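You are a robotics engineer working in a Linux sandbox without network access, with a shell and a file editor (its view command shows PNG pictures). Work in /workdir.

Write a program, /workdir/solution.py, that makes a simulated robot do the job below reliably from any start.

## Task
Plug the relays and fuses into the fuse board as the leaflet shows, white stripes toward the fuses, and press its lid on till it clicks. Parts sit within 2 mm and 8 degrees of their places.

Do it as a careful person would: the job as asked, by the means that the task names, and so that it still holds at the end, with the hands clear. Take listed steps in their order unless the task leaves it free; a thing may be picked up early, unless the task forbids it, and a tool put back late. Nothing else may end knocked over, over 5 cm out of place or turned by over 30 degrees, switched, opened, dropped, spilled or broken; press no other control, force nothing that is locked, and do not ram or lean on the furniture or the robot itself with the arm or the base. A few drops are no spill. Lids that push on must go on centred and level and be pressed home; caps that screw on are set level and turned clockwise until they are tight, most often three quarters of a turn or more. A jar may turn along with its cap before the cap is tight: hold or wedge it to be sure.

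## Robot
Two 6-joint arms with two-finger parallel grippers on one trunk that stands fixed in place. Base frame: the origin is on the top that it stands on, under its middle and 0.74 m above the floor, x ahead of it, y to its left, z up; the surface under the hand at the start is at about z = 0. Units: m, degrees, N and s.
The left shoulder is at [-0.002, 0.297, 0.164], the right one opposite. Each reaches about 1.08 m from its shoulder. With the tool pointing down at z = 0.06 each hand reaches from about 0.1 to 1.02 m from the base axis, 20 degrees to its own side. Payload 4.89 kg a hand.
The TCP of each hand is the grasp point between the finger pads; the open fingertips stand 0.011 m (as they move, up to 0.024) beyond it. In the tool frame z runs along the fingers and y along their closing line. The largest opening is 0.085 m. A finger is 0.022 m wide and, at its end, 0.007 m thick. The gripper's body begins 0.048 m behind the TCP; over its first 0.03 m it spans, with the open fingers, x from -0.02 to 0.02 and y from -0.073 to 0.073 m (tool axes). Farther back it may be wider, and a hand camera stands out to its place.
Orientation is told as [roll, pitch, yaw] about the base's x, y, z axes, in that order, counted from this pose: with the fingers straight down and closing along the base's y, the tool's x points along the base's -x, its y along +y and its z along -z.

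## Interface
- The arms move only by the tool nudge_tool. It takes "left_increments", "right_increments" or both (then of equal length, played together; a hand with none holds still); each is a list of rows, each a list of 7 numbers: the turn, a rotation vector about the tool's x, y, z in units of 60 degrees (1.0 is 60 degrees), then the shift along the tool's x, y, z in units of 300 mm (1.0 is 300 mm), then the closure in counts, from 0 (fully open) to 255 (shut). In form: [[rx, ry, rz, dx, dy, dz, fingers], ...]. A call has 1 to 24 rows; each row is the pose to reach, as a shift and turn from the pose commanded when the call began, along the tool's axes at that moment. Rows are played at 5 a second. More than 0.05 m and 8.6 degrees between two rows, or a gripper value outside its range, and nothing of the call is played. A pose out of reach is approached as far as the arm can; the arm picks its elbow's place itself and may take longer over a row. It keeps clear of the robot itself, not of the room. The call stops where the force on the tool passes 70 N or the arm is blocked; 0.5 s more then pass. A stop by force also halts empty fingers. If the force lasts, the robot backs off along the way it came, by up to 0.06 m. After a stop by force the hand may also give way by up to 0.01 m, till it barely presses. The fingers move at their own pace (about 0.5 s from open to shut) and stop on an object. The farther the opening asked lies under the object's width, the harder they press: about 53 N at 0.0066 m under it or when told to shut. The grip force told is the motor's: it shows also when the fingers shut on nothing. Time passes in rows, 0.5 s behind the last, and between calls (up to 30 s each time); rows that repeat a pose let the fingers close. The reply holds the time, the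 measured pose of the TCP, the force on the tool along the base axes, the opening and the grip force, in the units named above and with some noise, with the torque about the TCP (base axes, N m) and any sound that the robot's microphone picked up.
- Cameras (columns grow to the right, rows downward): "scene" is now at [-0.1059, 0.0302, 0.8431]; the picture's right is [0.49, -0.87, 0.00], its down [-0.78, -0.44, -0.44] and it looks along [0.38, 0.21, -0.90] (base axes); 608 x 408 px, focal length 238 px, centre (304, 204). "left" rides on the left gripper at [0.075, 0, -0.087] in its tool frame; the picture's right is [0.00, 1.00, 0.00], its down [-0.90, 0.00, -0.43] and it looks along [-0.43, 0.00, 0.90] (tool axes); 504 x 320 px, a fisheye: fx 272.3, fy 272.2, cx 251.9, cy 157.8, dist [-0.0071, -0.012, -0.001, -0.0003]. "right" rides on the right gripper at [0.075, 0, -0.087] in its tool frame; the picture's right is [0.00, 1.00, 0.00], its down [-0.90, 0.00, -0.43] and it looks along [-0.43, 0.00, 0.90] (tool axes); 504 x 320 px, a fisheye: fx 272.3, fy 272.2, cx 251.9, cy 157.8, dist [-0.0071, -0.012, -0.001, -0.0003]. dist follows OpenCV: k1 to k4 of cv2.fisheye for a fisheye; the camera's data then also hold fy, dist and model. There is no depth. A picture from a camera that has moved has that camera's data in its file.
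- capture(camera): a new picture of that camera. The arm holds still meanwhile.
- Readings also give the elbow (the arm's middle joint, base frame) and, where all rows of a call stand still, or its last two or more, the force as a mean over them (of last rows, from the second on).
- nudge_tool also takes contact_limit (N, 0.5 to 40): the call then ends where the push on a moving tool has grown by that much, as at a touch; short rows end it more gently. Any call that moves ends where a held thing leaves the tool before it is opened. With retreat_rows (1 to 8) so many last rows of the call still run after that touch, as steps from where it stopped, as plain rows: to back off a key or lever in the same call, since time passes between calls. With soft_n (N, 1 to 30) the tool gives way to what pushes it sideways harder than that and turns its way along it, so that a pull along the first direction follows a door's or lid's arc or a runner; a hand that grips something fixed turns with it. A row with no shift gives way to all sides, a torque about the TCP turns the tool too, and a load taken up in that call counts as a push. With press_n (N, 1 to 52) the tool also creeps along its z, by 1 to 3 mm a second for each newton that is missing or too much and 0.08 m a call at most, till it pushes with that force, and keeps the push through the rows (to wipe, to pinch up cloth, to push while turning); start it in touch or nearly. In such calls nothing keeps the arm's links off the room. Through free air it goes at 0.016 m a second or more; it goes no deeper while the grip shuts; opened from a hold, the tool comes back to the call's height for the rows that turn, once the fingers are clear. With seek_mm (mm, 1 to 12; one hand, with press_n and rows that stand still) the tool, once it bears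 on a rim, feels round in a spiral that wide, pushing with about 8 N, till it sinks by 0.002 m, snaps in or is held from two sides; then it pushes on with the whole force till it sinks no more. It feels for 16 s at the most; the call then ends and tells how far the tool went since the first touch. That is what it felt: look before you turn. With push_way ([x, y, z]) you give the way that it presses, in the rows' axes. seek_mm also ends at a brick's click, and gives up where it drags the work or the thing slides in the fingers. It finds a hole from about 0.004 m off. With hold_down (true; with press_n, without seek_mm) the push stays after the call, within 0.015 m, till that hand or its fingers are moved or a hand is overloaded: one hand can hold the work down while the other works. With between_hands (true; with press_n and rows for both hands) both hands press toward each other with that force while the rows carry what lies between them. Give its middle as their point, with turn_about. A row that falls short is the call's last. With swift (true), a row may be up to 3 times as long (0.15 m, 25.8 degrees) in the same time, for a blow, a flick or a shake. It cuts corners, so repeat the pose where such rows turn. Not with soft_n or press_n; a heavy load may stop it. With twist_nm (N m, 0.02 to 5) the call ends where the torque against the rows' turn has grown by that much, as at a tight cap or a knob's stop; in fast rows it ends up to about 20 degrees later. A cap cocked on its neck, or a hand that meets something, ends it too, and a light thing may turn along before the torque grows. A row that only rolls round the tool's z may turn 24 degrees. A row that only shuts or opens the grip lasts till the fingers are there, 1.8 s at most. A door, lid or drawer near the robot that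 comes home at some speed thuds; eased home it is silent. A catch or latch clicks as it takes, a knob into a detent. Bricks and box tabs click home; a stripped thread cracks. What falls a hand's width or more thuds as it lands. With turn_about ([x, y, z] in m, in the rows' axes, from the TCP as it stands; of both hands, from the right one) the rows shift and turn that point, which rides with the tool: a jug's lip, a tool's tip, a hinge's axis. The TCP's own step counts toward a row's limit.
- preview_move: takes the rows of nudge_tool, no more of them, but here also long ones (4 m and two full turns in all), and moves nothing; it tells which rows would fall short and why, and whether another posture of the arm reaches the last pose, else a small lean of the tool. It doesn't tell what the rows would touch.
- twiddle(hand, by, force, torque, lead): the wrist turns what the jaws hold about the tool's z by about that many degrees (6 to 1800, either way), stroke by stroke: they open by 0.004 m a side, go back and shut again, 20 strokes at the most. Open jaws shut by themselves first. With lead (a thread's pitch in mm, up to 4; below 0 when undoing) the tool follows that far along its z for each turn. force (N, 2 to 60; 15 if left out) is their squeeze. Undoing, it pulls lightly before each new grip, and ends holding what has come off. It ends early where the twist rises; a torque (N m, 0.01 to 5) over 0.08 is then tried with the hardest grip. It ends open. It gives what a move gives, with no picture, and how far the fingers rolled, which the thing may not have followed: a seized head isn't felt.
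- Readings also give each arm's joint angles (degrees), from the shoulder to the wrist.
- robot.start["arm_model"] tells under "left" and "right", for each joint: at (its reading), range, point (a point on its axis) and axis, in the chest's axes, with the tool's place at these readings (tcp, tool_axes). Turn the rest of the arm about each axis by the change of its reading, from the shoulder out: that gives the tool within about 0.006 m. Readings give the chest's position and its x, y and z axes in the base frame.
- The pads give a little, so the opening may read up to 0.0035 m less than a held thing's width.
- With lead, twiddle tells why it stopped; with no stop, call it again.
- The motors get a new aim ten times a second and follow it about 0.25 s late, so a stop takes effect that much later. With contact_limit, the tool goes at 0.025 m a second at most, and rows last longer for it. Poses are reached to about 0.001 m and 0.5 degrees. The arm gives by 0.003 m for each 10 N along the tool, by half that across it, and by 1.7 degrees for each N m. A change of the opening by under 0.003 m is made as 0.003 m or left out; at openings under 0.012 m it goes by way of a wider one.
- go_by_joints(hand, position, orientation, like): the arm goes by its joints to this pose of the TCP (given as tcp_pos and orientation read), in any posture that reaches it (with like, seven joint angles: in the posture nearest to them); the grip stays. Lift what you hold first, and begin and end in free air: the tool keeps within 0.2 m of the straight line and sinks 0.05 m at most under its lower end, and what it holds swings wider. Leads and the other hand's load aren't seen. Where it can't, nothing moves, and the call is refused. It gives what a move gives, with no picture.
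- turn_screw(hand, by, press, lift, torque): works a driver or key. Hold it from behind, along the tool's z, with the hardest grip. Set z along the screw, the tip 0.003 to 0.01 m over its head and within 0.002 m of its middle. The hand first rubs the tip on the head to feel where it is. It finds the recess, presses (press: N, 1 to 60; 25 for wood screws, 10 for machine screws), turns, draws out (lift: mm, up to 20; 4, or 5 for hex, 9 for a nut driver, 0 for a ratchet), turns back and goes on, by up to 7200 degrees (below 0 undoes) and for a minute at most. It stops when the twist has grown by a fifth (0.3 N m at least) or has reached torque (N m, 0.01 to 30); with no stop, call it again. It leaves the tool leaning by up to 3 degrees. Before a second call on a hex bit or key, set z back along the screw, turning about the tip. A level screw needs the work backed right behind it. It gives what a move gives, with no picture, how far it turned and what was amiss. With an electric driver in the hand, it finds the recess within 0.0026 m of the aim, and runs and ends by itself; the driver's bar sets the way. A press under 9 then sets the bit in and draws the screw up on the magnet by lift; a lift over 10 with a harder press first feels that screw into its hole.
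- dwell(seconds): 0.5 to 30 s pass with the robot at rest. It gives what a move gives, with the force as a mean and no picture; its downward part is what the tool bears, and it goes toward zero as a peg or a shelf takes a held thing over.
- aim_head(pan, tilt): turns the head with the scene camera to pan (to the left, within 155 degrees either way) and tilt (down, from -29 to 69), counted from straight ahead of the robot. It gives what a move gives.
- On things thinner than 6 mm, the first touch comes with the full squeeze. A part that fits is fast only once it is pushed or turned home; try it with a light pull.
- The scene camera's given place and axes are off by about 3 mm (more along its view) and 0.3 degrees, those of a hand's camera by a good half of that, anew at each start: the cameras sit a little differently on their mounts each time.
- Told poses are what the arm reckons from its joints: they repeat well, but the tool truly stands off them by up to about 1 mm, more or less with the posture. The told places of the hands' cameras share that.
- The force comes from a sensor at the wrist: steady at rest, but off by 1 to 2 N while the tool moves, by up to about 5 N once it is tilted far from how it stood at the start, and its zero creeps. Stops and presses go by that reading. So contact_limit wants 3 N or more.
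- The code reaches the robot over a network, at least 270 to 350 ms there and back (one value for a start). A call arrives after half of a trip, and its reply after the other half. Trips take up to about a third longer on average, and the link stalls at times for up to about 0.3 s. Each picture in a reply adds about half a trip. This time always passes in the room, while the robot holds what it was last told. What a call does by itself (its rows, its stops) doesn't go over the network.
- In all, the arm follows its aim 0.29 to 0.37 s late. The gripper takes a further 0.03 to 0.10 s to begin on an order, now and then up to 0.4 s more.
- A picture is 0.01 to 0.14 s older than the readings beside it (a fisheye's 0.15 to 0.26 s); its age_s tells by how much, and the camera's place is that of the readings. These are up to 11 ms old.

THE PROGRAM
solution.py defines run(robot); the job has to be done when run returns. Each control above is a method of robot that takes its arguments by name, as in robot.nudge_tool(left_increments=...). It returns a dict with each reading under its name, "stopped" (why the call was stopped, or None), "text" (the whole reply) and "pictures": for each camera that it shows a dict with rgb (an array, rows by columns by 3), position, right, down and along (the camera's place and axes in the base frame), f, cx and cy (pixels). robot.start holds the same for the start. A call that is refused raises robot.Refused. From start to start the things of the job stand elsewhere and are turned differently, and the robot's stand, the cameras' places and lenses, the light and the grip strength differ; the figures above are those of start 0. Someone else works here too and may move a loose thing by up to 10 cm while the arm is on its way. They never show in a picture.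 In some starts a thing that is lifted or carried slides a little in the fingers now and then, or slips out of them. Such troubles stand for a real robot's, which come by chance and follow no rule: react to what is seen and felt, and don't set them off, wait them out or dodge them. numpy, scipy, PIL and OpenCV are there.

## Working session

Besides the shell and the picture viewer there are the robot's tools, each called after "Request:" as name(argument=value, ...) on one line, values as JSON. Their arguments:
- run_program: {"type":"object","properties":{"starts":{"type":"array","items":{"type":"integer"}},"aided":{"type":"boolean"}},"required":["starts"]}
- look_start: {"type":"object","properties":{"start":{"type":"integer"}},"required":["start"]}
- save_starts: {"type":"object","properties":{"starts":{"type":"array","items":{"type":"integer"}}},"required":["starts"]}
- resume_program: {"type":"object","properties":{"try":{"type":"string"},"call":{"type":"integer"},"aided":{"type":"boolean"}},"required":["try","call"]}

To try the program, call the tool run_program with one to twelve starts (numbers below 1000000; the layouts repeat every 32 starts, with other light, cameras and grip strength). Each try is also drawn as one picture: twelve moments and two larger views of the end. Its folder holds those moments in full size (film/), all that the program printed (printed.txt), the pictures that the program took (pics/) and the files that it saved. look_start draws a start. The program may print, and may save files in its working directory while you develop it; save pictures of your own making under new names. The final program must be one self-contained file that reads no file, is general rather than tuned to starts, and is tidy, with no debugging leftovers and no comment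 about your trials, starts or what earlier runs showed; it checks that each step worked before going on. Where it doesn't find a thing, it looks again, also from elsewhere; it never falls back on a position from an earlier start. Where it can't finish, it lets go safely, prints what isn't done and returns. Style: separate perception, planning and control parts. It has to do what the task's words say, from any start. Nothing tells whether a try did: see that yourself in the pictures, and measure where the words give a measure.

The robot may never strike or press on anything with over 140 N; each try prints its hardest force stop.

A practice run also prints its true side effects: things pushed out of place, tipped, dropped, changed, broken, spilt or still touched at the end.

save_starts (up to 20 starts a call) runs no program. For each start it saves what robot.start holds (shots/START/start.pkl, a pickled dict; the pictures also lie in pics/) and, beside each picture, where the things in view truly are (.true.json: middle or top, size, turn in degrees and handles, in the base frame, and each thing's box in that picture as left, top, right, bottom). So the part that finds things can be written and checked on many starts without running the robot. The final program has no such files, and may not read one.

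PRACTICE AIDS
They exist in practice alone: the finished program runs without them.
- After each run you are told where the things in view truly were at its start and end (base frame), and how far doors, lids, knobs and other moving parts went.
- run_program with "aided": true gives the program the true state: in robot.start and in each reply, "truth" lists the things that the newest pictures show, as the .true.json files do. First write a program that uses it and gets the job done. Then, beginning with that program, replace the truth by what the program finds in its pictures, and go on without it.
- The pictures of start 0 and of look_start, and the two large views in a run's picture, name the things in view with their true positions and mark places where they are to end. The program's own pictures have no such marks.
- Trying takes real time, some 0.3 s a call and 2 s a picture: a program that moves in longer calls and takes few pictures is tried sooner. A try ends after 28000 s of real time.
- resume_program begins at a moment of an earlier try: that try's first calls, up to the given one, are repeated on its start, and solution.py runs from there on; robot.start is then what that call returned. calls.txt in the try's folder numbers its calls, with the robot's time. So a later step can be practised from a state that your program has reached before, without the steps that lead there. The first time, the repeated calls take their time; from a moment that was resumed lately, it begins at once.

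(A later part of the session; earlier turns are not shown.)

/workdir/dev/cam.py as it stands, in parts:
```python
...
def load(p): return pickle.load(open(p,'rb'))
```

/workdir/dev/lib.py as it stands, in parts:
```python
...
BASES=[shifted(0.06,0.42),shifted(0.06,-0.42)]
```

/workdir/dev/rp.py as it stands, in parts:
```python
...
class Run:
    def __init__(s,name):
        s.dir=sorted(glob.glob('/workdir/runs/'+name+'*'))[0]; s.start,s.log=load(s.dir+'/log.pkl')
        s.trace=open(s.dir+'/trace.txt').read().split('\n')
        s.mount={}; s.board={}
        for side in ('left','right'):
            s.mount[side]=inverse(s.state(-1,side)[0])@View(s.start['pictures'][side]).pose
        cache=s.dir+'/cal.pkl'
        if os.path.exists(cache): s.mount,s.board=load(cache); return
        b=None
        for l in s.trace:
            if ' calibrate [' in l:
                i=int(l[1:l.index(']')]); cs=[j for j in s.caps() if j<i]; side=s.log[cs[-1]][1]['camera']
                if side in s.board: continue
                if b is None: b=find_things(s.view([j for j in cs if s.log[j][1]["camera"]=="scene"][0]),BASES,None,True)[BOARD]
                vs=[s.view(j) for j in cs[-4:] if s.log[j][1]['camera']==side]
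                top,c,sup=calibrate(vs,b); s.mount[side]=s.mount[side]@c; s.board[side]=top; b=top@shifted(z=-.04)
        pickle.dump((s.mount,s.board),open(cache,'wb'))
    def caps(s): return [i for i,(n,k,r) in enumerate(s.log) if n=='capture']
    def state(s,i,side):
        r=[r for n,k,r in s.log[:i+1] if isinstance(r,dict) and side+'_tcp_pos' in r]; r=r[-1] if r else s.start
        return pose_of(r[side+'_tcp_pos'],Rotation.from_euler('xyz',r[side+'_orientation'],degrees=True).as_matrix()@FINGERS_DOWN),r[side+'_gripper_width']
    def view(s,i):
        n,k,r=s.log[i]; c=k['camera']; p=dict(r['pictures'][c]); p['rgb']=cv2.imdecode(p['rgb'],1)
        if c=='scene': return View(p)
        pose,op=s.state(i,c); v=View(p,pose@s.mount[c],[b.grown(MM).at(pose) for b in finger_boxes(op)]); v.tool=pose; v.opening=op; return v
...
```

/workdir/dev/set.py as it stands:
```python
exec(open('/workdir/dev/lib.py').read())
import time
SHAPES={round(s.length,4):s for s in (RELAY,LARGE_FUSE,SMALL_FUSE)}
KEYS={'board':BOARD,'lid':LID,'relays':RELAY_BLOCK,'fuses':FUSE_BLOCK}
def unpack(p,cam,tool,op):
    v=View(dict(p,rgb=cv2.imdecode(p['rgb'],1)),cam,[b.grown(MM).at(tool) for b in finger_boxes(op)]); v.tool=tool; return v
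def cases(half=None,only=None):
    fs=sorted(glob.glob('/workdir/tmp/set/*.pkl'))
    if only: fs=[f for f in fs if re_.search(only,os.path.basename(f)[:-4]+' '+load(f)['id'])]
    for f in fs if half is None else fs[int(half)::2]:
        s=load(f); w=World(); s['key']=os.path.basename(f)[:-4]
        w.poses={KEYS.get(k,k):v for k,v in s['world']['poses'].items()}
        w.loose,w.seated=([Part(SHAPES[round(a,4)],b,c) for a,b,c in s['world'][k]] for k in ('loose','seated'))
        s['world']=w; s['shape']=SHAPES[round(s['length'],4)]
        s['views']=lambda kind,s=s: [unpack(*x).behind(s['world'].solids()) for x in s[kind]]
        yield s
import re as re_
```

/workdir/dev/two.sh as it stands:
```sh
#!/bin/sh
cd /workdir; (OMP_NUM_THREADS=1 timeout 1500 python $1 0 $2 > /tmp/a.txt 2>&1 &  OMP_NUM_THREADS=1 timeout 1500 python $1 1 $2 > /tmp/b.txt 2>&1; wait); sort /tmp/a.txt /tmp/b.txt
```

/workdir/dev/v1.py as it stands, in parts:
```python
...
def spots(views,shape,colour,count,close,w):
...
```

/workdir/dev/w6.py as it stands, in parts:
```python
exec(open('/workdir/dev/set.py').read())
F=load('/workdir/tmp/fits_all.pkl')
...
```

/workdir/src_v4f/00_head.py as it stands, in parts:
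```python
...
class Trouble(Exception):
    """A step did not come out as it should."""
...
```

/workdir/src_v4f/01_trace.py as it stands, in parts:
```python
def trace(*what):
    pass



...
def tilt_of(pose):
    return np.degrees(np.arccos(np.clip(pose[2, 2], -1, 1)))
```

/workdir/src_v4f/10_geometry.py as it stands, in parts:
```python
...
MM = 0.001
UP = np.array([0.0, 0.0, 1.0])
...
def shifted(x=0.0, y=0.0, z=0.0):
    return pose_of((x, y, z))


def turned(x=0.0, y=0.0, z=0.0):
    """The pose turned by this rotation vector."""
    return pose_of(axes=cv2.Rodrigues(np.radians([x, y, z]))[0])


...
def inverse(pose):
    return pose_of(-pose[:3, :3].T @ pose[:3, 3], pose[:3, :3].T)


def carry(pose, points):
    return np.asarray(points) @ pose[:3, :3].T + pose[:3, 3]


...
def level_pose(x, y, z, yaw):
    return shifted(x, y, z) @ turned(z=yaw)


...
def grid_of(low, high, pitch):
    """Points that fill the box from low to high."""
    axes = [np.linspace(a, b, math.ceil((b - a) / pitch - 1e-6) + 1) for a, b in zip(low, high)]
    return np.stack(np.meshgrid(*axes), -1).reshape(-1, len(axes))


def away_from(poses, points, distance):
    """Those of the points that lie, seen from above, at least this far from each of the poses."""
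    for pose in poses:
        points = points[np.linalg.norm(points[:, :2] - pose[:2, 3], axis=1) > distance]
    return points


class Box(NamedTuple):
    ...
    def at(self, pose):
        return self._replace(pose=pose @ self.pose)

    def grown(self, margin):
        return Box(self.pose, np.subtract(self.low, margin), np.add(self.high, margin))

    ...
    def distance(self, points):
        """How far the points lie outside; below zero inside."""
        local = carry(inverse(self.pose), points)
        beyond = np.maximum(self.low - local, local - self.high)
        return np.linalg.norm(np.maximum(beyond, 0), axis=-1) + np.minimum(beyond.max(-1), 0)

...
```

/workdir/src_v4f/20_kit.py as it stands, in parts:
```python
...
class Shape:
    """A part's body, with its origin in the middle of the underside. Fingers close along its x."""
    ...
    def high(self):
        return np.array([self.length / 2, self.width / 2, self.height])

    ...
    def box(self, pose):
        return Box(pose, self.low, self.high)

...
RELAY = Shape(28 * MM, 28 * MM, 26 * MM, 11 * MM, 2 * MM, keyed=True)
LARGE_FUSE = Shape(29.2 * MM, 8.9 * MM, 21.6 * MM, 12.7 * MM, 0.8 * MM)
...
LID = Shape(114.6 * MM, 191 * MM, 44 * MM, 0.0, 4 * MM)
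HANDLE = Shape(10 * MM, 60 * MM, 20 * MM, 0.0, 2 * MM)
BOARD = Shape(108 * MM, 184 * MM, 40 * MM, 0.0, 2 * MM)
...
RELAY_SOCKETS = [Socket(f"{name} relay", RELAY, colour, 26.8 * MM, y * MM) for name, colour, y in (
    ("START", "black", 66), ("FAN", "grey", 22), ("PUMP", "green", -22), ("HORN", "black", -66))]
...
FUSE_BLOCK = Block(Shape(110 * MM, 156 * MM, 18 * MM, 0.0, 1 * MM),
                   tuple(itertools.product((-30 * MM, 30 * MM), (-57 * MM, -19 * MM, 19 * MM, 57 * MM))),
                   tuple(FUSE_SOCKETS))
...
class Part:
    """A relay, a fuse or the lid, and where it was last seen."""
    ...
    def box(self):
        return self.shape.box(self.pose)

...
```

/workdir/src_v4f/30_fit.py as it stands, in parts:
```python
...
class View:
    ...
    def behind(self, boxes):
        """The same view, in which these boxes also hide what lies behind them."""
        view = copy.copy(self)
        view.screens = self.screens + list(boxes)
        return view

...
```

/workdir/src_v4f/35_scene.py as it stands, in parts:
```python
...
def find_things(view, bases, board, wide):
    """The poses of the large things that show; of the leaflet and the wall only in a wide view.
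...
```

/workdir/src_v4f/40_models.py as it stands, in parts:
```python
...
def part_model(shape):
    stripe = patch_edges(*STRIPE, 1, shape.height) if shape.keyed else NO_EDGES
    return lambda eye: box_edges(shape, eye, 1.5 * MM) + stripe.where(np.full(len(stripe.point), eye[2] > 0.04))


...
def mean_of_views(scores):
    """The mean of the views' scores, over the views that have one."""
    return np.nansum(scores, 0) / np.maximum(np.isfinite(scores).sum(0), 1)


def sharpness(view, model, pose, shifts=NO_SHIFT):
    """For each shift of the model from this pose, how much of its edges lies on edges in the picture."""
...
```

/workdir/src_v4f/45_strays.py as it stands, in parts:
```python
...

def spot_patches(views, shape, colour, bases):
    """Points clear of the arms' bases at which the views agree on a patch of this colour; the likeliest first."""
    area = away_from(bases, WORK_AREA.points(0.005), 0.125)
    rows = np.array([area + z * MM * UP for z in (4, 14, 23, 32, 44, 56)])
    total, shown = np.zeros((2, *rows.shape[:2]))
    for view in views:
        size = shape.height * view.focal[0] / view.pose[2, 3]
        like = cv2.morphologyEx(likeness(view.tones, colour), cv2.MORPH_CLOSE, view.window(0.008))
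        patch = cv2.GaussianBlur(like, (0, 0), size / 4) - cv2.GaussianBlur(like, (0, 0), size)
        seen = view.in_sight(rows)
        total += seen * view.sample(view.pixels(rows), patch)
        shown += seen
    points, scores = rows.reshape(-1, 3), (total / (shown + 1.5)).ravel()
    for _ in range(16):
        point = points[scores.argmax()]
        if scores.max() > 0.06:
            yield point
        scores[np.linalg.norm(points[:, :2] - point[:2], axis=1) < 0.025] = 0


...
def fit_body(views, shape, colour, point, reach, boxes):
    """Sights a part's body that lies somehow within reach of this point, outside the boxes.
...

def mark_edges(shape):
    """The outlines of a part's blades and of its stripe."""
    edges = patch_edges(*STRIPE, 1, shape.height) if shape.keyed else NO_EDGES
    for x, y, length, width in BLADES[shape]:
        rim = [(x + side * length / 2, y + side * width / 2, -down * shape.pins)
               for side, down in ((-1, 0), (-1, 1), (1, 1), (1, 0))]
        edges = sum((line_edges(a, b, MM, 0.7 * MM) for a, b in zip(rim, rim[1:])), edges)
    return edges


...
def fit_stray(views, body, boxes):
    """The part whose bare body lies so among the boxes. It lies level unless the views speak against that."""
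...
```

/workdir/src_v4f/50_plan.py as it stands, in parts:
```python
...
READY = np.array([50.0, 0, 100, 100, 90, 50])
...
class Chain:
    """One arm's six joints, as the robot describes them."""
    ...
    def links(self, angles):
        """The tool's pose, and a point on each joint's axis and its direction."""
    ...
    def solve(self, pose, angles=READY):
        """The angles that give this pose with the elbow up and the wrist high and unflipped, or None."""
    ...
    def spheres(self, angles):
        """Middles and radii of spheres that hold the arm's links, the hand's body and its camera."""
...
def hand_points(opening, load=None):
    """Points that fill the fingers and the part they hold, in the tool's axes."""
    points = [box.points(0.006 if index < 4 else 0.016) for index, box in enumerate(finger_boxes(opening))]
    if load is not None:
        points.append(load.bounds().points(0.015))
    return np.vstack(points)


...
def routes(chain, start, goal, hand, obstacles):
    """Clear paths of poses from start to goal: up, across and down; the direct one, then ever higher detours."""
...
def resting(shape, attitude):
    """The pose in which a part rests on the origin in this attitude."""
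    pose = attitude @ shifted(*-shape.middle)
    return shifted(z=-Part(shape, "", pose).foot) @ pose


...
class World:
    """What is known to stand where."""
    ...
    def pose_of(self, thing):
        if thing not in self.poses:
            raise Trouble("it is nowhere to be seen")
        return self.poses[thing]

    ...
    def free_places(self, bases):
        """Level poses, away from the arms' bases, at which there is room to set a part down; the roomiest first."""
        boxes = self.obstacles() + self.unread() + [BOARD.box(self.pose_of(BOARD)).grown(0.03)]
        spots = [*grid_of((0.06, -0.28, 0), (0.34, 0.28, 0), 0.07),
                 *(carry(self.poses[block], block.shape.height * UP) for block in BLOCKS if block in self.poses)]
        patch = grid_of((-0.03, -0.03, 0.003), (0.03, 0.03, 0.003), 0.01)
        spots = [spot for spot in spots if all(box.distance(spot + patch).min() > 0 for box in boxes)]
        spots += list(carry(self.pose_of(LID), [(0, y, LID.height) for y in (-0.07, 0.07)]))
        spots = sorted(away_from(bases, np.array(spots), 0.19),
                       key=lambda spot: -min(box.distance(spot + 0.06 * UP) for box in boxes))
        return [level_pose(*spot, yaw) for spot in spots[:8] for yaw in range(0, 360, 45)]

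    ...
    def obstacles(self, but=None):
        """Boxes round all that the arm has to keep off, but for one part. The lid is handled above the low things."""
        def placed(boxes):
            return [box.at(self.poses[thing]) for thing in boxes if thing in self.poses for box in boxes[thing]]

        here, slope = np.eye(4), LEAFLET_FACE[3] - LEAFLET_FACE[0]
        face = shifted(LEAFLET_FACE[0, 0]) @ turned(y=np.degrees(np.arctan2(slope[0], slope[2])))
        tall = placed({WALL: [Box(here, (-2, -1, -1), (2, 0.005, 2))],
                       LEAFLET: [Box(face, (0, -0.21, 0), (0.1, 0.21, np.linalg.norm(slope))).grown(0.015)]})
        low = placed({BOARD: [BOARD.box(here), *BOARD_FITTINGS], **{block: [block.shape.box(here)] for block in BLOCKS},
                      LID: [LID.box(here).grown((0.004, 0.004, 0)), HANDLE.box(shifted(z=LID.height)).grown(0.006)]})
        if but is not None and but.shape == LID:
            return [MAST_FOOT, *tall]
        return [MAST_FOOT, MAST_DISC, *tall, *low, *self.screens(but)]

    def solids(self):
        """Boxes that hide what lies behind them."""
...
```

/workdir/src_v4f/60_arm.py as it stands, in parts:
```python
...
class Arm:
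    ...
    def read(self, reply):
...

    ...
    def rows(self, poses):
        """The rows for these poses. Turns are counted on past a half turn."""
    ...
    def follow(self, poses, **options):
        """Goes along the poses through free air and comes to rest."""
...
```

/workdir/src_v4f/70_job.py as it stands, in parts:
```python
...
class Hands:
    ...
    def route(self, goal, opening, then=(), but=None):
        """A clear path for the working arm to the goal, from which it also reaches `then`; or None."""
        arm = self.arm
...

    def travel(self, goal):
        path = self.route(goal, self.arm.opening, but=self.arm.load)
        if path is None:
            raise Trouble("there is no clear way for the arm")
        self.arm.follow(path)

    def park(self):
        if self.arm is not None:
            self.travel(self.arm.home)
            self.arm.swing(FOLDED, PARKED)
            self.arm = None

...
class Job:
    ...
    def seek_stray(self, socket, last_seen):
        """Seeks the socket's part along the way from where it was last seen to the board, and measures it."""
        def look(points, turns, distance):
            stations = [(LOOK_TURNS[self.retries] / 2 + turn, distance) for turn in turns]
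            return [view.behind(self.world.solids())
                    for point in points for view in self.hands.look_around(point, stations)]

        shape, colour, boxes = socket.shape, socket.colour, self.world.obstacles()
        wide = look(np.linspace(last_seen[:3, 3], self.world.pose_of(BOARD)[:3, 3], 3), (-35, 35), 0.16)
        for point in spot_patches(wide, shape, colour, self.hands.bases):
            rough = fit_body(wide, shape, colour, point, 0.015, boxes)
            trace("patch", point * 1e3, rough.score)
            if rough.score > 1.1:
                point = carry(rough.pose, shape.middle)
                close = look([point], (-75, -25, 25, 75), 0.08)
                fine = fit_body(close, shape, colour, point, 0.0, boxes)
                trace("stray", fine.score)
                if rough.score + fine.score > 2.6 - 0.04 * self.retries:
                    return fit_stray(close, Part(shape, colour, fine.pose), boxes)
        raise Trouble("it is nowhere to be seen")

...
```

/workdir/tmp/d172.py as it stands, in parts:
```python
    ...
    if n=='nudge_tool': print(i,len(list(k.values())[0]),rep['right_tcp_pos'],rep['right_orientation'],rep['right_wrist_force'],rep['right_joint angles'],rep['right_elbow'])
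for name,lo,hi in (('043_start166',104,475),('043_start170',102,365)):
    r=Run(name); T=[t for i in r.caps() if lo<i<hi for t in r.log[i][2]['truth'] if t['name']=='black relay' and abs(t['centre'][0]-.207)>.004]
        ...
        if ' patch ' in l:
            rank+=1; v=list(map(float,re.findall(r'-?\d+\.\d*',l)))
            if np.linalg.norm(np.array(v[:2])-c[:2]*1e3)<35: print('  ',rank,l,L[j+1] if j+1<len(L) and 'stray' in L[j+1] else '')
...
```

View /workdir/tmp/o.png

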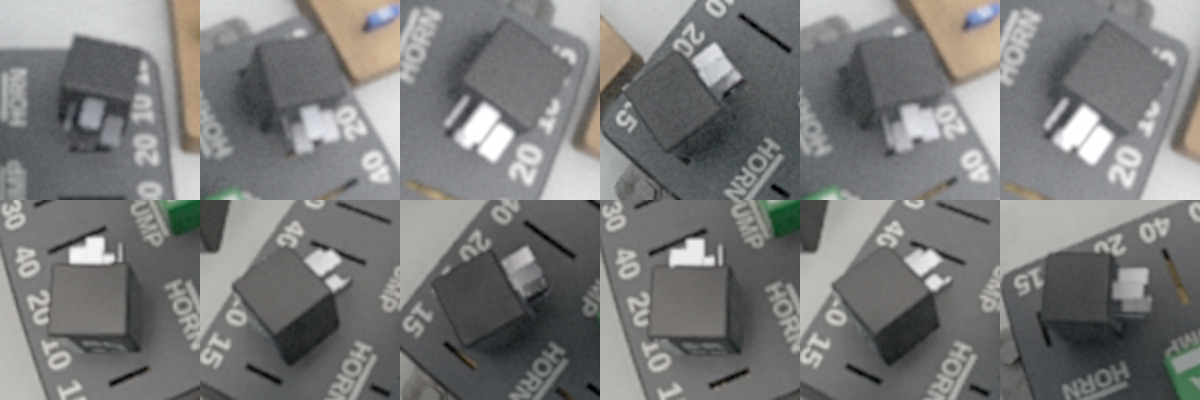

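```bash
cd /workdir/runs; for d in 027_start82 038_start129 038_start134 039_start144 041_start151 041_start152 041_start155 041_start156 042_start161 042_start162; do awk -v d=$d '/ step /{s=$0} /TROUBLE.*(left the tool|slipped out)/{print d, s, "|", $1, $5; w=1} w&&/ lies |fallen lid/{print "      ", $0; w=0}' $d/trace.txt | cut -c1-110; done; cd ..; cat > tmp/e172.py <<'EOF'
exec(open('/workdir/dev/rp.py').read())
r=Run('043_start172'); ch=Chain(r.start,'right')
a=np.array([26.5,12.1,126.0,78.9,105.8,-9.4]); pts,rad=ch.spheres(a); k=np.argsort(pts[:,2]-rad)[:3]; print(pts[k],rad[k]); print(ch.links(a)[1].round(3))
v=r.view([i for i in r.caps() if r.log[i][1]['camera']=='scene'][0]); f=find_things(v,BASES,None,True); print({(k if isinstance(k,str) else 'x'):p[:3,3].round(3) for k,p in f.items() if isinstance(k,str)})
print(r.log[112][2]['text'][:200]); print(np.round(list(r.log[112][1].values())[0],3))
EOF
python tmp/e172.py
```

```text
027_start82 [280] step the lid | [297] arm
038_start129 [8] step the START relay | [161] arm
       [220] lies [ 30.92 178.41  32.  ] [-1.  0.  0.]
038_start134 [73] step the PUMP relay | [404] arm
       [464] lies [ 197.86 -282.06   24.  ] [-0.  0.  1.]
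039_start144 [7] step the START relay | [35] row
       [322] lies [117.74 189.38  25.07] [ 0.31 -0.28  0.91]
041_start151 [397] step the small 15 A fuse | [481] row
       [542] lies [  65.17 -231.67    2.55] [ 0.  1. -0.]
041_start152 [73] step the PUMP relay | [196] row
       [262] lies [ 275.79 -284.42   14.  ] [ 1. -0. -0.]
041_start152 [603] step the lid | [621] row
041_start152 [603] step the lid | [657] row
041_start155 [241] step the large 60 A fuse | [458] row
       [512] lies [ 315.93 -294.2     4.45] [ 0. -1. -0.]
041_start155 [241] step the large 60 A fuse | [525] row
       [589] lies [ 305.59 -289.55    4.45] [-0. -1. -0.]
041_start156 [574] step the lid | [592] row
042_start161 [48] step the FAN relay | [57] row
       [266] lies [153.93 129.75  16.45] [0.02 0.98 0.18]
042_start162 [7] step the START relay | [35] row
       [415] lies [   8.04 -206.64   20.55] [-0.  1. -0.]
[[ 0.281 -0.198  0.139]
 [ 0.284 -0.196  0.141]
 [ 0.286 -0.194  0.143]] [0.042 0.042 0.042]
[[ 0.06  -0.42   0.164]
 [-0.002 -0.296  0.164]
 [ 0.137 -0.374  0.58 ]
 [ 0.371 -0.257  0.288]
 [ 0.314 -0.143  0.288]
 [ 0.298 -0.182  0.153]]
{'leaflet': array([ 0.396, -0.081,  0.   ]), 'wall': array([ 0.   , -0.538,  0.   ])}
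time: 207.4
left_tcp_pos: [-0.0735, 0.1539, 0.7026]
left_orientation: [0.0, 0.0, 0.0]
left_wrist_force: [-0.1, -0.3, 0.1]
left_torque: [0.04, -0.01, 0.0]
left_gripper_width: 0.0852
left_finger_force: 
[[  0.     -0.      0.     -0.093  -0.001   0.049 255.   ]
 [ -0.     -0.      0.     -0.179  -0.      0.103 255.   ]
 [ -0.     -0.      0.     -0.179  -0.      0.103 255.   ]
 [ -0.     -0.      0.     -0.179  -0.      0.103 255.   ]]
```

```bash
cd /workdir; cat > dev/blk0.py <<'EOF'
exec(open('/workdir/dev/rp.py').read())
out=[]
for name,lo,hi in (('043_start166',104,476),('043_start170',102,365)):
    r=Run(name); top=list(r.board.values())[0]; at=lambda l:int(l[1:l.index(']')])
    T=[t for i in r.caps() if lo<i<hi for t in r.log[i][2]['truth'] if t['name']=='black relay' and abs(t['centre'][0]-.207)>.004 and t.get('tilt',0)>5]
    c=np.array(T[-1]['centre']); L=[l for l in r.trace if l.startswith('[') and lo<at(l)<=hi]
    def pack(i):
        n,k,rep=r.log[i]; cam=k['camera']; pose,op=r.state(i,cam); return (rep['pictures'][cam],pose@r.mount[cam],pose,op)
    first=True; wides=[]; closes=[]
    for j,l in enumerate(L):
        if 'TROUBLE' in l: first=True
        if ' patch ' in l and first: first=False; wides.append([pack(i) for i in [i for i in r.caps() if i<at(l)][-6:]])
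        if ' stray ' in l:
            import re; v=list(map(float,re.findall(r'-?\d+\.\d*',L[j-1])))
            if np.linalg.norm(np.array(v[:2])-c[:2]*1e3)<25: closes.append([pack(i) for i in [i for i in r.caps() if i<at(l)][-4:]])
    out.append(dict(id=name,truth=c,top=top,wides=wides,closes=closes)); print(name,len(wides),len(closes))
pickle.dump(out,open('/workdir/tmp/blk.pkl','wb'))
EOF
python dev/blk0.py; cat > dev/blk1.py <<'EOF'
exec(open('/workdir/dev/set.py').read())
def spot_edges(views, shape, spots):
    bare = replace(shape, keyed=False)
    scores = np.array([mean_of_views([sharpness(view, part_model(bare), shifted(*spots.mean(0)) @ turned(z=yaw) @ shifted(*-shape.middle), spots - spots.mean(0)) for view in views]) for yaw in range(0, 90, 10)]).max(0)
    return spots[scores.argmax()], scores.max()
def go(id,W,w,top,c,closes=()):
    t0=time.time(); spots=away_from([p.pose for p in w.seated],carry(top,grid_of((-.054,-.092,.014),(.054,.092,.014),.003)),.028)
    q,sc=spot_edges(W,RELAY,spots); t1=time.time()-t0
    f=fit_body(W,RELAY,'black',q,0.0,w.obstacles()); g=[fit_body(V,RELAY,'black',carry(f.pose,RELAY.middle),0.0,w.obstacles()) for V in closes] if f.score else []
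    print(id,'off',((q-c)*1e3).round(),'edge %.2f rough %.2f'%(sc,f.score),f.score and ((carry(f.pose,RELAY.middle)-c)*1e3).round(),['%.2f'%x.score for x in g],'%.0f s'%t1,flush=True)
half=int(sys.argv[1]); s=load('/workdir/tmp/blk.pkl')[half]; w=World(); w.poses[BOARD]=s['top']@shifted(z=-.04); w.seated=[Part(RELAY,k.colour,s['top']@k.place) for k in RELAY_SOCKETS[:3]]
for W in s['wides']: go(s['id'],[unpack(*x).behind(w.solids()) for x in W],w,s['top'],s['truth'],[[unpack(*x).behind(w.solids()) for x in V] for V in s['closes'][:1]])
for n,s in enumerate(cases(half,'black')):
    if n<5 or s['truth']['centre'][2]>0.045: go(s['key']+' '+str(s['truth']['centre']),s['views']('wide'),s['world'],s['world'].poses[BOARD]@shifted(z=.04),np.array(s['truth']['centre']))
EOF
time sh dev/two.sh dev/blk1.py
```

```text
043_start166 6 2
043_start170 6 1
043_start166 off [-18.  17.  -0.] edge 0.51 rough 0.79 [-15.  21.  -3.] ['0.00'] 29 s
043_start166 off [-27.  23.  -0.] edge 0.46 rough 0.00 0.0 [] 29 s
043_start166 off [-3. -6. -0.] edge 0.48 rough 1.31 [-3. -6. -1.] ['1.20'] 30 s
043_start166 off [-3. -6. -0.] edge 0.55 rough 1.10 [-7. -6.  5.] ['1.19'] 30 s
043_start166 off [-30. -18.  -0.] edge 0.47 rough 0.00 0.0 [] 30 s
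043_start166 off [-6. 23. -0.] edge 0.55 rough 0.00 0.0 [] 30 s
043_start170 off [-15.  22.  -0.] edge 0.45 rough 0.74 [-10.  21.  -4.] ['0.56'] 28 s
043_start170 off [-3. -5. -0.] edge 0.44 rough 1.08 [-6. -9.  3.] ['1.14'] 30 s
043_start170 off [-3. -5. -0.] edge 0.44 rough 1.27 [-1. -5. -2.] ['1.16'] 29 s
043_start170 off [-3. -5. -0.] edge 0.45 rough 0.95 [-6. -5.  1.] ['1.00'] 31 s
043_start170 off [-3. -5. -0.] edge 0.45 rough 0.98 [-3. -8.  0.] ['1.14'] 28 s
043_start170 off [-3. -5. -0.] edge 0.45 rough 1.16 [-2. -5. -0.] ['1.18'] 29 s
37_14 [0.026, 0.073, 0.014] off [103. -85.  40.] edge 0.43 rough 0.00 0.0 [] 40 s
37_17 [0.092, 0.038, 0.019] off [  40. -127.   35.] edge 0.43 rough 0.00 0.0 [] 36 s
38_00 [0.192, 0.121, 0.018] off [ -65. -204.   36.] edge 0.45 rough 0.00 0.0 [] 34 s
38_02 [0.059, 0.036, 0.014] off [ 73. -78.  40.] edge 0.45 rough 0.00 0.0 [] 35 s
38_03 [0.067, 0.126, 0.032] off [  59. -203.   22.] edge 0.48 rough 0.00 0.0 [] 35 s
38_08 [0.009, 0.171, 0.033] off [ 117. -254.   21.] edge 0.47 rough 0.00 0.0 [] 54 s
38_09 [0.079, 0.114, 0.014] off [  65. -102.   40.] edge 0.43 rough 0.72 [  70. -101.   39.] [] 39 s
39_03 [-0.048, 0.109, 0.019] off [ 174. -163.   35.] edge 0.43 rough 0.00 0.0 [] 37 s
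39_08 [0.03, 0.06, 0.014] off [  96. -149.   40.] edge 0.47 rough 0.00 0.0 [] 54 s
39_11 [0.037, 0.062, 0.014] off [  92. -142.   40.] edge 0.46 rough 0.00 0.0 [] 58 s
real	7m42.690s
user	12m56.145s
sys	1m27.428s
```

```bash
cd /workdir; python - <<'EOF'
def edit(p,pairs):
    s=open(p).read()
    for a,b in pairs:
        assert s.count(a)==1,a
        s=s.replace(a,b)
    open(p,'w').write(s)
edit('src/45_strays.py',[
('''def spot_patches(''','''def peaks(points, scores, count):
    """The points with the highest scores, no two of them close together; the best first."""
    for _ in range(count):
        point = points[scores.argmax()]
        if scores.max() > 0.06:
            yield point
        scores = scores * (np.linalg.norm(points[:, :2] - point[:2], axis=1) > 0.025)


def spot_patches('''),
('''    points, scores = rows.reshape(-1, 3), (total / (shown + 1.5)).ravel()
    for _ in range(16):
        point = points[scores.argmax()]
        if scores.max() > 0.06:
            yield point
        scores[np.linalg.norm(points[:, :2] - point[:2], axis=1) < 0.025] = 0
''','''    return peaks(rows.reshape(-1, 3), (total / (shown + 1.5)).ravel(), 16)


def spot_edges(views, board, boxes):
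    """Points on the board, clear of the boxes, at which the views agree on the edges of a relay's body."""
    height, model = BOARD.height + RELAY.width / 2, part_model(replace(RELAY, keyed=False))
    points = carry(board, grid_of(BOARD.low + height * UP, np.r_[BOARD.high[:2], height], 3 * MM))
    points = points[np.all([box.distance(points) > RELAY.width / 3 for box in boxes], 0)]
    poses = [board @ turned(z=yaw) @ shifted(*-RELAY.middle) for yaw in range(0, 90, 10)]
    scores = [mean_of_views([sharpness(view, model, pose, points - board[:3, 3]) for view in views]) for pose in poses]
    return peaks(points, np.max(scores, 0), 4)
'''),
('''def mark_edges(''','''def sight_bodies(views, shape, colour, board, boxes, bases):
    """Rough sightings of a fallen part, the likeliest first. On the dark board a black one shows by its edges alone."""
    for point in spot_patches(views, shape, colour, bases):
        yield fit_body(views, shape, colour, point, 0.015, boxes)
    if colour == "black":
        for point in spot_edges(views, board, boxes):
            yield fit_body(views, shape, colour, point, 0.0, boxes)


def mark_edges(''')])
edit('src/70_job.py',[
('''        shape, colour, boxes = socket.shape, socket.colour, self.world.obstacles()
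        wide = look(np.linspace(last_seen[:3, 3], self.world.pose_of(BOARD)[:3, 3], 3), (-35, 35), 0.16)
        for point in spot_patches(wide, shape, colour, self.hands.bases):
            rough = fit_body(wide, shape, colour, point, 0.015, boxes)
            trace("patch", point * 1e3, rough.score)
''','''        shape, colour, board, boxes = socket.shape, socket.colour, self.world.pose_of(BOARD), self.world.obstacles()
        wide = look(np.linspace(last_seen[:3, 3], board[:3, 3], 3), (-35, 35), 0.16)
        for rough in sight_bodies(wide, shape, colour, board, boxes, self.hands.bases):
            trace("patch", rough.score and carry(rough.pose, shape.middle) * 1e3, rough.score)
'''),
('2.6 - 0.04 * self.retries','2.6 - 0.06 * self.retries'),
('''    def travel(self, goal):
        path = self.route(goal, self.arm.opening, but=self.arm.load)
        if path is None:
            raise Trouble("there is no clear way for the arm")
        self.arm.follow(path)
''','''    def travel(self, goal):
        """Takes the working arm to the goal; by way of its home, where there is no other way."""
        arm = self.arm
        path = self.route(goal, arm.opening, but=arm.load)
        if path is None and goal is not arm.home:
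            self.travel(arm.home)
            path = self.route(goal, arm.opening, but=arm.load)
        if path is None:
            raise Trouble("there is no clear way for the arm")
        arm.follow(path)
''')])
edit('src/20_kit.py',[('''HANDLE = Shape(''','''LID_ROOF = 42 * MM  # the height of its flat top
HANDLE = Shape(''')])
edit('src/50_plan.py',[('[(0, y, LID.height) for y in','[(0, y, LID_ROOF) for y in'),
('''                      LID: [LID.box(here).grown((0.004, 0.004, 0)), HANDLE.box(shifted(z=LID.height)).grown(0.006)]})''',
'''                      LID: [LID.box(here).grown((0.004, 0.004, LID_ROOF - LID.height)),
                            HANDLE.box(shifted(z=LID.height)).grown(0.006)]})''')])
EOF
awk 'length>120 && !/trace\(/{print FILENAME": "FNR}' src/*.py
cat > dev/blk2.py <<'EOF'
exec(open('/workdir/dev/set.py').read())
half=int(sys.argv[1]); s=load('/workdir/tmp/blk.pkl')[half]; w=World(); B=w.poses[BOARD]=s['top']@shifted(z=-.04); w.seated=[Part(RELAY,k.colour,s['top']@k.place) for k in RELAY_SOCKETS[:3]]; c=s['truth']
V=[unpack(*x).behind(w.solids()) for x in s['closes'][0]]
for n,W in enumerate(s['wides'][:4]):
    W=[unpack(*x).behind(w.solids()) for x in W]; T=[]
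    for q in spot_edges(W,B,w.obstacles()):
        f=fit_body(W,RELAY,'black',q,0.0,w.obstacles()); T.append('%s %.2f'%(((q-c)*1e3).round()[:2],f.score))
        if f.score>1.1:
            g=fit_body(V,RELAY,'black',carry(f.pose,RELAY.middle),0.0,w.obstacles()); T.append('+%.2f'%g.score)
            if f.score+g.score>2.6-0.06*(n+1):
                p=fit_stray(V,Part(RELAY,'black',g.pose),w.obstacles()); T.append('FOUND %s tilt %.0f'%(((carry(p.pose,(0,0,.0075))-c)*1e3).round(1),tilt_of(p.pose))); break
    print(s['id'],n+1,T,flush=True)
EOF
time sh dev/two.sh dev/blk2.py
cat > tmp/f172.py <<'EOF'
exec(open('/workdir/dev/rp.py').read())
r=Run('043_start172'); top=list(r.board.values())[0]
sc=[i for i in r.caps() if r.log[i][1]['camera']=='scene' and 460<i<480][0]
w=World(); w.poses=find_things(r.view(sc),BASES,top@shifted(z=-.04),True); w.poses[FUSE_BLOCK]=level_pose(.06834,-.17453,0,-3.15)
ch=Chain(r.start,'left'); start=r.state(608,'left')[0]; part=Part(LARGE_FUSE,'red',inverse(r.state(606,'left')[0])@level_pose(0,0,0,0))
lies=None
for yaw in range(0,360,45):
    p=level_pose(.30894,.21759,.044,yaw)@resting(LARGE_FUSE,turned(x=-90))
    if np.linalg.norm(p[:2,3]-[.29814,.21759])<.001: lies=p
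hold=inverse(lies)@r.state(606,'left')[0]; load_=Part(LARGE_FUSE,'red',inverse(hold)); hand=hand_points(.029,load_); home=ch.links(READY)[0]
for half in (0,180):
    goal=shifted(z=.0247)@level_pose(.04152,-.11597,.018,-3.15+half)@hold
    n=lambda a,b: len(list(routes(ch,a,b,hand,w.obstacles())))
    print(half,ch.solve(goal) is not None,n(start,goal),n(start,home),n(home,goal))
EOF
python tmp/f172.py
```

```text
043_start166 1 ['[-30. -18.] 0.00', '[-3. -6.] 1.22', '+1.20', '[-30.  23.] 0.00', '[-12.  74.] 0.80']
043_start166 2 ['[-3. -6.] 1.10', '[-21. -36.] 0.00', '[-3. 23.] 0.00', '[-18.  71.] 0.00']
043_start166 3 ['[-3. -6.] 1.31', '+1.20', 'FOUND [-1.2 -0.5  0.1] tilt 90']
043_start166 4 ['[-27.  23.] 0.00', '[-30. -18.] 0.00', '[-3. -6.] 1.36', '+1.19', 'FOUND [-1.2 -0.5  0.1] tilt 90']
043_start170 1 ['[-3. -5.] 1.16', '+1.18', '[ -9. -38.] 0.76', '[-12.  19.] 0.70', '[-20. 134.] 0.66']
043_start170 2 ['[-3. -5.] 0.95', '[-20.  87.] 0.73', '[-21.  22.] 0.00', '[-11. 111.] 0.76']
043_start170 3 ['[-3. -5.] 1.27', '+1.16', 'FOUND [0.2 0.7 0.2] tilt 90']
043_start170 4 ['[-3. -5.] 0.98', '[ -9. -38.] 0.00', '[-20. 134.] 0.61', '[-12.  19.] 0.72']
0 True 0 3 4
180 True 0 3 0
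real	3m19.071s
user	5m36.858s
sys	0m30.207s
```

```bash
cd /workdir && cat mk.sh && ls && wc -l src/*.py && cat dev/mke2e.sh
```

```text
#!/bin/sh
cd /workdir
python - "$@" <<'PY'
import glob,sys,ast
final = sys.argv[1:] == ['final']
parts=[open(f).read().strip('\n') for f in sorted(glob.glob('src/*.py')) if not (final and 'trace' in f)]
text='\n\n\n'.join(parts)+'\n'
if final:
    text=''.join(l for l in text.splitlines(True) if not l.lstrip().startswith('trace('))
else:
    text+=''.join(open(f).read() for f in ['dev/tail.py']+sys.argv[1:])
ast.parse(text); open('solution.py','w').write(text)
PY
dev
final_v3.py
mk.sh
pics
runs
shots
solution.py
src
src_v1
src_v2
src_v3a
src_v3b
src_v3c
src_v3d
src_v4a
src_v4b
src_v4c
src_v4d
src_v4e
src_v4f
start0
tmp
   34 src/00_head.py
   13 src/01_trace.py
  112 src/10_geometry.py
  180 src/20_kit.py
  221 src/30_fit.py
  133 src/35_scene.py
  207 src/40_models.py
  135 src/45_strays.py
  276 src/50_plan.py
  154 src/60_arm.py
  486 src/70_job.py
 1951 total
#!/bin/sh
cd /workdir; sed "s/__CHANCE__/$1/" dev/e2e.py > tmp/e2e_now.py; ./mk.sh tmp/e2e_now.py
```

```bash
cd /workdir && cat src/00_head.py src/10_geometry.py src/20_kit.py
```

```text
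"""Plugs the relays and fuses into the fuse board and presses its lid on.

The head's camera finds the board, the lid and the two blocks of parts; the hand cameras measure them
closely. Each part is gripped, carried over its socket, felt in and pushed till it clicks, and is then
looked at in its place. After any trouble the hand is freed and the bench is looked over anew; a part
that has fallen is sought, set upright and taken again.
"""

import contextlib
import copy
import itertools
import math
from dataclasses import dataclass, replace
from functools import cache, partial
from typing import NamedTuple

import cv2
import numpy as np
from scipy import ndimage
from scipy.optimize import linear_sum_assignment
from scipy.spatial.transform import Rotation


class Trouble(Exception):
    """A step did not come out as it should."""


class OutOfReach(Trouble):
    """The working arm can't get to where a step needs it."""


class FellShort(Trouble):
    """A move ended before its goal, though nothing stopped it."""

# ----------------------------------------------------------------------------
# Geometry: a pose is a 4 x 4 matrix, lengths are in metres, angles in degrees
# ----------------------------------------------------------------------------

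MM = 0.001
UP = np.array([0.0, 0.0, 1.0])
FINGERS_DOWN = np.diag([-1.0, 1.0, -1.0])


def pose_of(place=(0, 0, 0), axes=None):
    pose = np.eye(4)
    pose[:3, 3] = place
    if axes is not None:
        pose[:3, :3] = axes
    return pose


def shifted(x=0.0, y=0.0, z=0.0):
    return pose_of((x, y, z))


def turned(x=0.0, y=0.0, z=0.0):
    """The pose turned by this rotation vector."""
    return pose_of(axes=cv2.Rodrigues(np.radians([x, y, z]))[0])


def stepped(step):
    """The pose for six numbers: a shift and a rotation vector."""
    pose = turned(*step[3:6])
    pose[:3, 3] = step[:3]
    return pose


def inverse(pose):
    return pose_of(-pose[:3, :3].T @ pose[:3, 3], pose[:3, :3].T)


def carry(pose, points):
    return np.asarray(points) @ pose[:3, :3].T + pose[:3, 3]


def step_between(a, b):
    """The shift and rotation vector from pose a to pose b, in a's axes."""
    change = inverse(a) @ b
    return np.r_[change[:3, 3], Rotation.from_matrix(change[:3, :3]).as_rotvec(degrees=True)]


def gap_between(a, b):
    """The distance and the angle between two poses."""
    step = step_between(a, b)
    return np.linalg.norm(step[:3]), np.linalg.norm(step[3:])


def level_pose(x, y, z, yaw):
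    return shifted(x, y, z) @ turned(z=yaw)


def unit(vectors):
    return vectors / np.maximum(np.linalg.norm(vectors, axis=-1, keepdims=True), 1e-12)


def nearest_axis(way):
    """The axis, forward or backward, that is nearest to this direction."""
    return np.sign(way) * (np.arange(3) == np.abs(way).argmax())


def corners_of(low, high):
    return np.array(list(itertools.product(*zip(low, high))), float)


def grid_of(low, high, pitch):
    """Points that fill the box from low to high."""
    axes = [np.linspace(a, b, math.ceil((b - a) / pitch - 1e-6) + 1) for a, b in zip(low, high)]
    return np.stack(np.meshgrid(*axes), -1).reshape(-1, len(axes))


def away_from(poses, points, distance):
    """Those of the points that lie, seen from above, at least this far from each of the poses."""
    for pose in poses:
        points = points[np.linalg.norm(points[:, :2] - pose[:2, 3], axis=1) > distance]
    return points


class Box(NamedTuple):
    pose: np.ndarray
    low: np.ndarray
    high: np.ndarray

    def at(self, pose):
        return self._replace(pose=pose @ self.pose)

    def grown(self, margin):
        return Box(self.pose, np.subtract(self.low, margin), np.add(self.high, margin))

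    def points(self, pitch):
        return carry(self.pose, grid_of(self.low, self.high, pitch))

    def distance(self, points):
        """How far the points lie outside; below zero inside."""
        local = carry(inverse(self.pose), points)
        beyond = np.maximum(self.low - local, local - self.high)
        return np.linalg.norm(np.maximum(beyond, 0), axis=-1) + np.minimum(beyond.max(-1), 0)

    def hides(self, eye, points):
        """Which of the lines from the eye to the points pass through the box."""
        start = carry(inverse(self.pose), eye)
        way = carry(inverse(self.pose), points) - start
        way = np.where(np.abs(way) < 1e-9, 1e-9, way)
        a, b = (self.low - start) / way, (self.high - start) / way
        enter, leave = np.minimum(a, b).max(-1), np.maximum(a, b).min(-1)
        return (enter < leave) & (enter < 1) & (leave > 0)


# ----------------------------------------------------------------------------
# The kit: sizes, colours and the leaflet's plan
# ----------------------------------------------------------------------------

@dataclass(frozen=True)
class Shape:
    """A part's body, with its origin in the middle of the underside. Fingers close along its x."""
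    length: float
    width: float
    height: float
    pins: float
    rounding: float
    keyed: bool = False

    @property
    def low(self):
        return np.array([-self.length / 2, -self.width / 2, 0])

    @property
    def high(self):
        return np.array([self.length / 2, self.width / 2, self.height])

    @property
    def middle(self):
        return self.height / 2 * UP

    def box(self, pose):
        return Box(pose, self.low, self.high)

    def span(self, way):
        """Its size along this direction."""
        return np.abs(way) @ (self.high - self.low)


RELAY = Shape(28 * MM, 28 * MM, 26 * MM, 11 * MM, 2 * MM, keyed=True)
LARGE_FUSE = Shape(29.2 * MM, 8.9 * MM, 21.6 * MM, 12.7 * MM, 0.8 * MM)
SMALL_FUSE = Shape(19.1 * MM, 5.1 * MM, 12 * MM, 6.5 * MM, 0.5 * MM)
LID = Shape(114.6 * MM, 191 * MM, 44 * MM, 0.0, 4 * MM)
LID_ROOF = 42 * MM  # the height of its flat top
HANDLE = Shape(10 * MM, 60 * MM, 20 * MM, 0.0, 2 * MM)
BOARD = Shape(108 * MM, 184 * MM, 40 * MM, 0.0, 2 * MM)
BOARD_FLANGE = 24 * MM
BOARD_FITTINGS = [Box(np.eye(4), *np.array(corners) * MM) for corners in (  # ledge, cable, flange and bolts
    ((-58, -96, 0), (58, 96, 32)), ((54, -74, 0), (108, -50, 26)), ((-45, -119, 0), (45, 119, 4)),
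    ((-36, -114, 0), (-24, 114, 9)), ((24, -114, 0), (36, 114, 9)))]
STRIPE = (-9.5 * MM, 0.0, 5.4 * MM, 23.5 * MM)  # on a relay's top: x, y, length, width
BLADES = {RELAY: np.array([(8, 0, 0, 6.3), (0, 8.4, 6.3, 0), (0, -8.4, 6.3, 0), (-8.3, 0, 6.3, 0)]) * MM,
          LARGE_FUSE: np.array([(8.25, 0, 8, 0), (-8.25, 0, 8, 0)]) * MM,
          SMALL_FUSE: np.array([(4.6, 0, 5.2, 0), (-4.6, 0, 5.2, 0)]) * MM}


@dataclass(frozen=True)
class Socket:
    """A place on the board, counted from the middle of its top, and the part that belongs there."""
    name: str
    shape: Shape
    colour: str
    x: float
    y: float
    z: float = 0.0

    @property
    def place(self):
        return shifted(self.x, self.y, self.z)

    @property
    def depth(self):
        """How far the part goes in."""
        return self.shape.pins - self.z


RELAY_SOCKETS = [Socket(f"{name} relay", RELAY, colour, 26.8 * MM, y * MM) for name, colour, y in (
    ("START", "black", 66), ("FAN", "grey", 22), ("PUMP", "green", -22), ("HORN", "black", -66))]
FUSE_SOCKETS = [Socket(f"{name} fuse", shape, colour, -23.3 * MM, y * MM) for name, shape, colour, y in (
    ("large 40 A", LARGE_FUSE, "orange", -20), ("large 30 A", LARGE_FUSE, "green", 3),
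    ("large 50 A", LARGE_FUSE, "red", 26), ("large 20 A", LARGE_FUSE, "yellow", 49),
    ("large 60 A", LARGE_FUSE, "blue", 72), ("small 15 A", SMALL_FUSE, "blue", -79),
    ("small 10 A", SMALL_FUSE, "red", -60), ("small 20 A", SMALL_FUSE, "yellow", -41))]
LID_SOCKET = Socket("lid", LID, "lid", 0.0, 0.0, -8 * MM)


@dataclass(frozen=True)
class Block:
    """A wooden block, in whose pockets the parts for these sockets stand."""
    shape: Shape
    pockets: tuple
    sockets: tuple


RELAY_BLOCK = Block(Shape(110 * MM, 110 * MM, 18 * MM, 0.0, 1 * MM),
                    tuple(itertools.product((-30 * MM, 30 * MM), repeat=2)), tuple(RELAY_SOCKETS))
FUSE_BLOCK = Block(Shape(110 * MM, 156 * MM, 18 * MM, 0.0, 1 * MM),
                   tuple(itertools.product((-30 * MM, 30 * MM), (-57 * MM, -19 * MM, 19 * MM, 57 * MM))),
                   tuple(FUSE_SOCKETS))
BLOCKS = (RELAY_BLOCK, FUSE_BLOCK)

LEAFLET, WALL = "leaflet", "wall"
LEAFLET_FACE = np.array([[-0.095, 0.21, 0], [-0.095, -0.21, 0], [0.055, -0.21, 0.265], [0.055, 0.21, 0.265]])


class Colour(NamedTuple):
    """Ranges of hue, saturation and value, where the bench counts as white."""
    hue: tuple = (-999, 999)
    saturation: tuple = (-1, 0.27)
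    value: tuple = (0.2, 9)


COLOURS = {
    "lid": Colour(value=(0.56, 0.86)), "handle": Colour(value=(-1, 0.42)),
    "black": Colour(value=(-1, 0.38)), "grey": Colour(value=(0.36, 0.8)),
    "red": Colour((-15, 14), (0.2, 2)), "orange": Colour((16, 27), (0.6, 2), (0.45, 9)),
    "yellow": Colour((39, 62), (0.35, 2)), "green": Colour((90, 155), (0.22, 2), (0.12, 9)),
    "blue": Colour((207, 245), (0.22, 2), (0.3, 9)), "wood": Colour((22, 38), (0.33, 0.64), (0.12, 9)),
}


@dataclass(eq=False)
class Part:
    """A relay, a fuse or the lid, and where it was last seen."""
    shape: Shape
    colour: str
    pose: np.ndarray

    def box(self):
        return self.shape.box(self.pose)

    def bounds(self):
        """A box round the body and the pins."""
        return Box(self.pose, self.shape.low - self.shape.pins * UP, self.shape.high)

    @property
    def middle(self):
        return carry(self.pose, self.shape.middle)

    @property
    def grip(self):
        """The shape that the fingers close on."""
        return HANDLE if self.shape == LID else self.shape

    @property
    def stands(self):
        return self.pose[2, 2] > 0.8

    @property
    def foot(self):
        """The height of its lowest point."""
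        return carry(self.pose, corners_of(*self.bounds()[1:]))[:, 2].min()

    def width_in(self, hold):
        """How far apart the fingers are in this hold on it."""
        return self.grip.span(hold[:3, 1]) + self.shape.pins * abs(hold[2, 1])

    def suits(self, socket):
        return (self.shape, self.colour) == (socket.shape, socket.colour)


def block_of(socket):
    return next(block for block in BLOCKS if socket in block.sockets)


def number_like(socket):
    """How many sockets take the same kind of part as this one."""
    return sum((other.shape, other.colour) == (socket.shape, socket.colour) for other in block_of(socket).sockets)


def fingertip(opening):
    """How far the fingertips stand beyond the TCP."""
    return math.sqrt(0.0575 ** 2 - (opening / 2 - 0.0055) ** 2) - 0.033


def finger_boxes(opening):
    """Boxes round the pads, their backs, the knuckles and the links, in the tool's axes."""
    half, tip = opening / 2, fingertip(opening)
    spans = [(0.011, half, half + 0.0075, tip - 0.038, tip), (0.008, half, half + 0.014, tip - 0.04, tip - 0.006),
             (0.019, half, half + 0.014, tip - 0.06, tip - 0.04), (0.012, half, half + 0.031, tip - 0.06, tip - 0.044),
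             (0.018, half / 2, 0.066, -0.09, tip - 0.068)]
    return [Box(turned(z=side), np.array([-x, near, back]), np.array([x, far, front]))
            for x, near, far, back, front in spans for side in (0, 180)]
```

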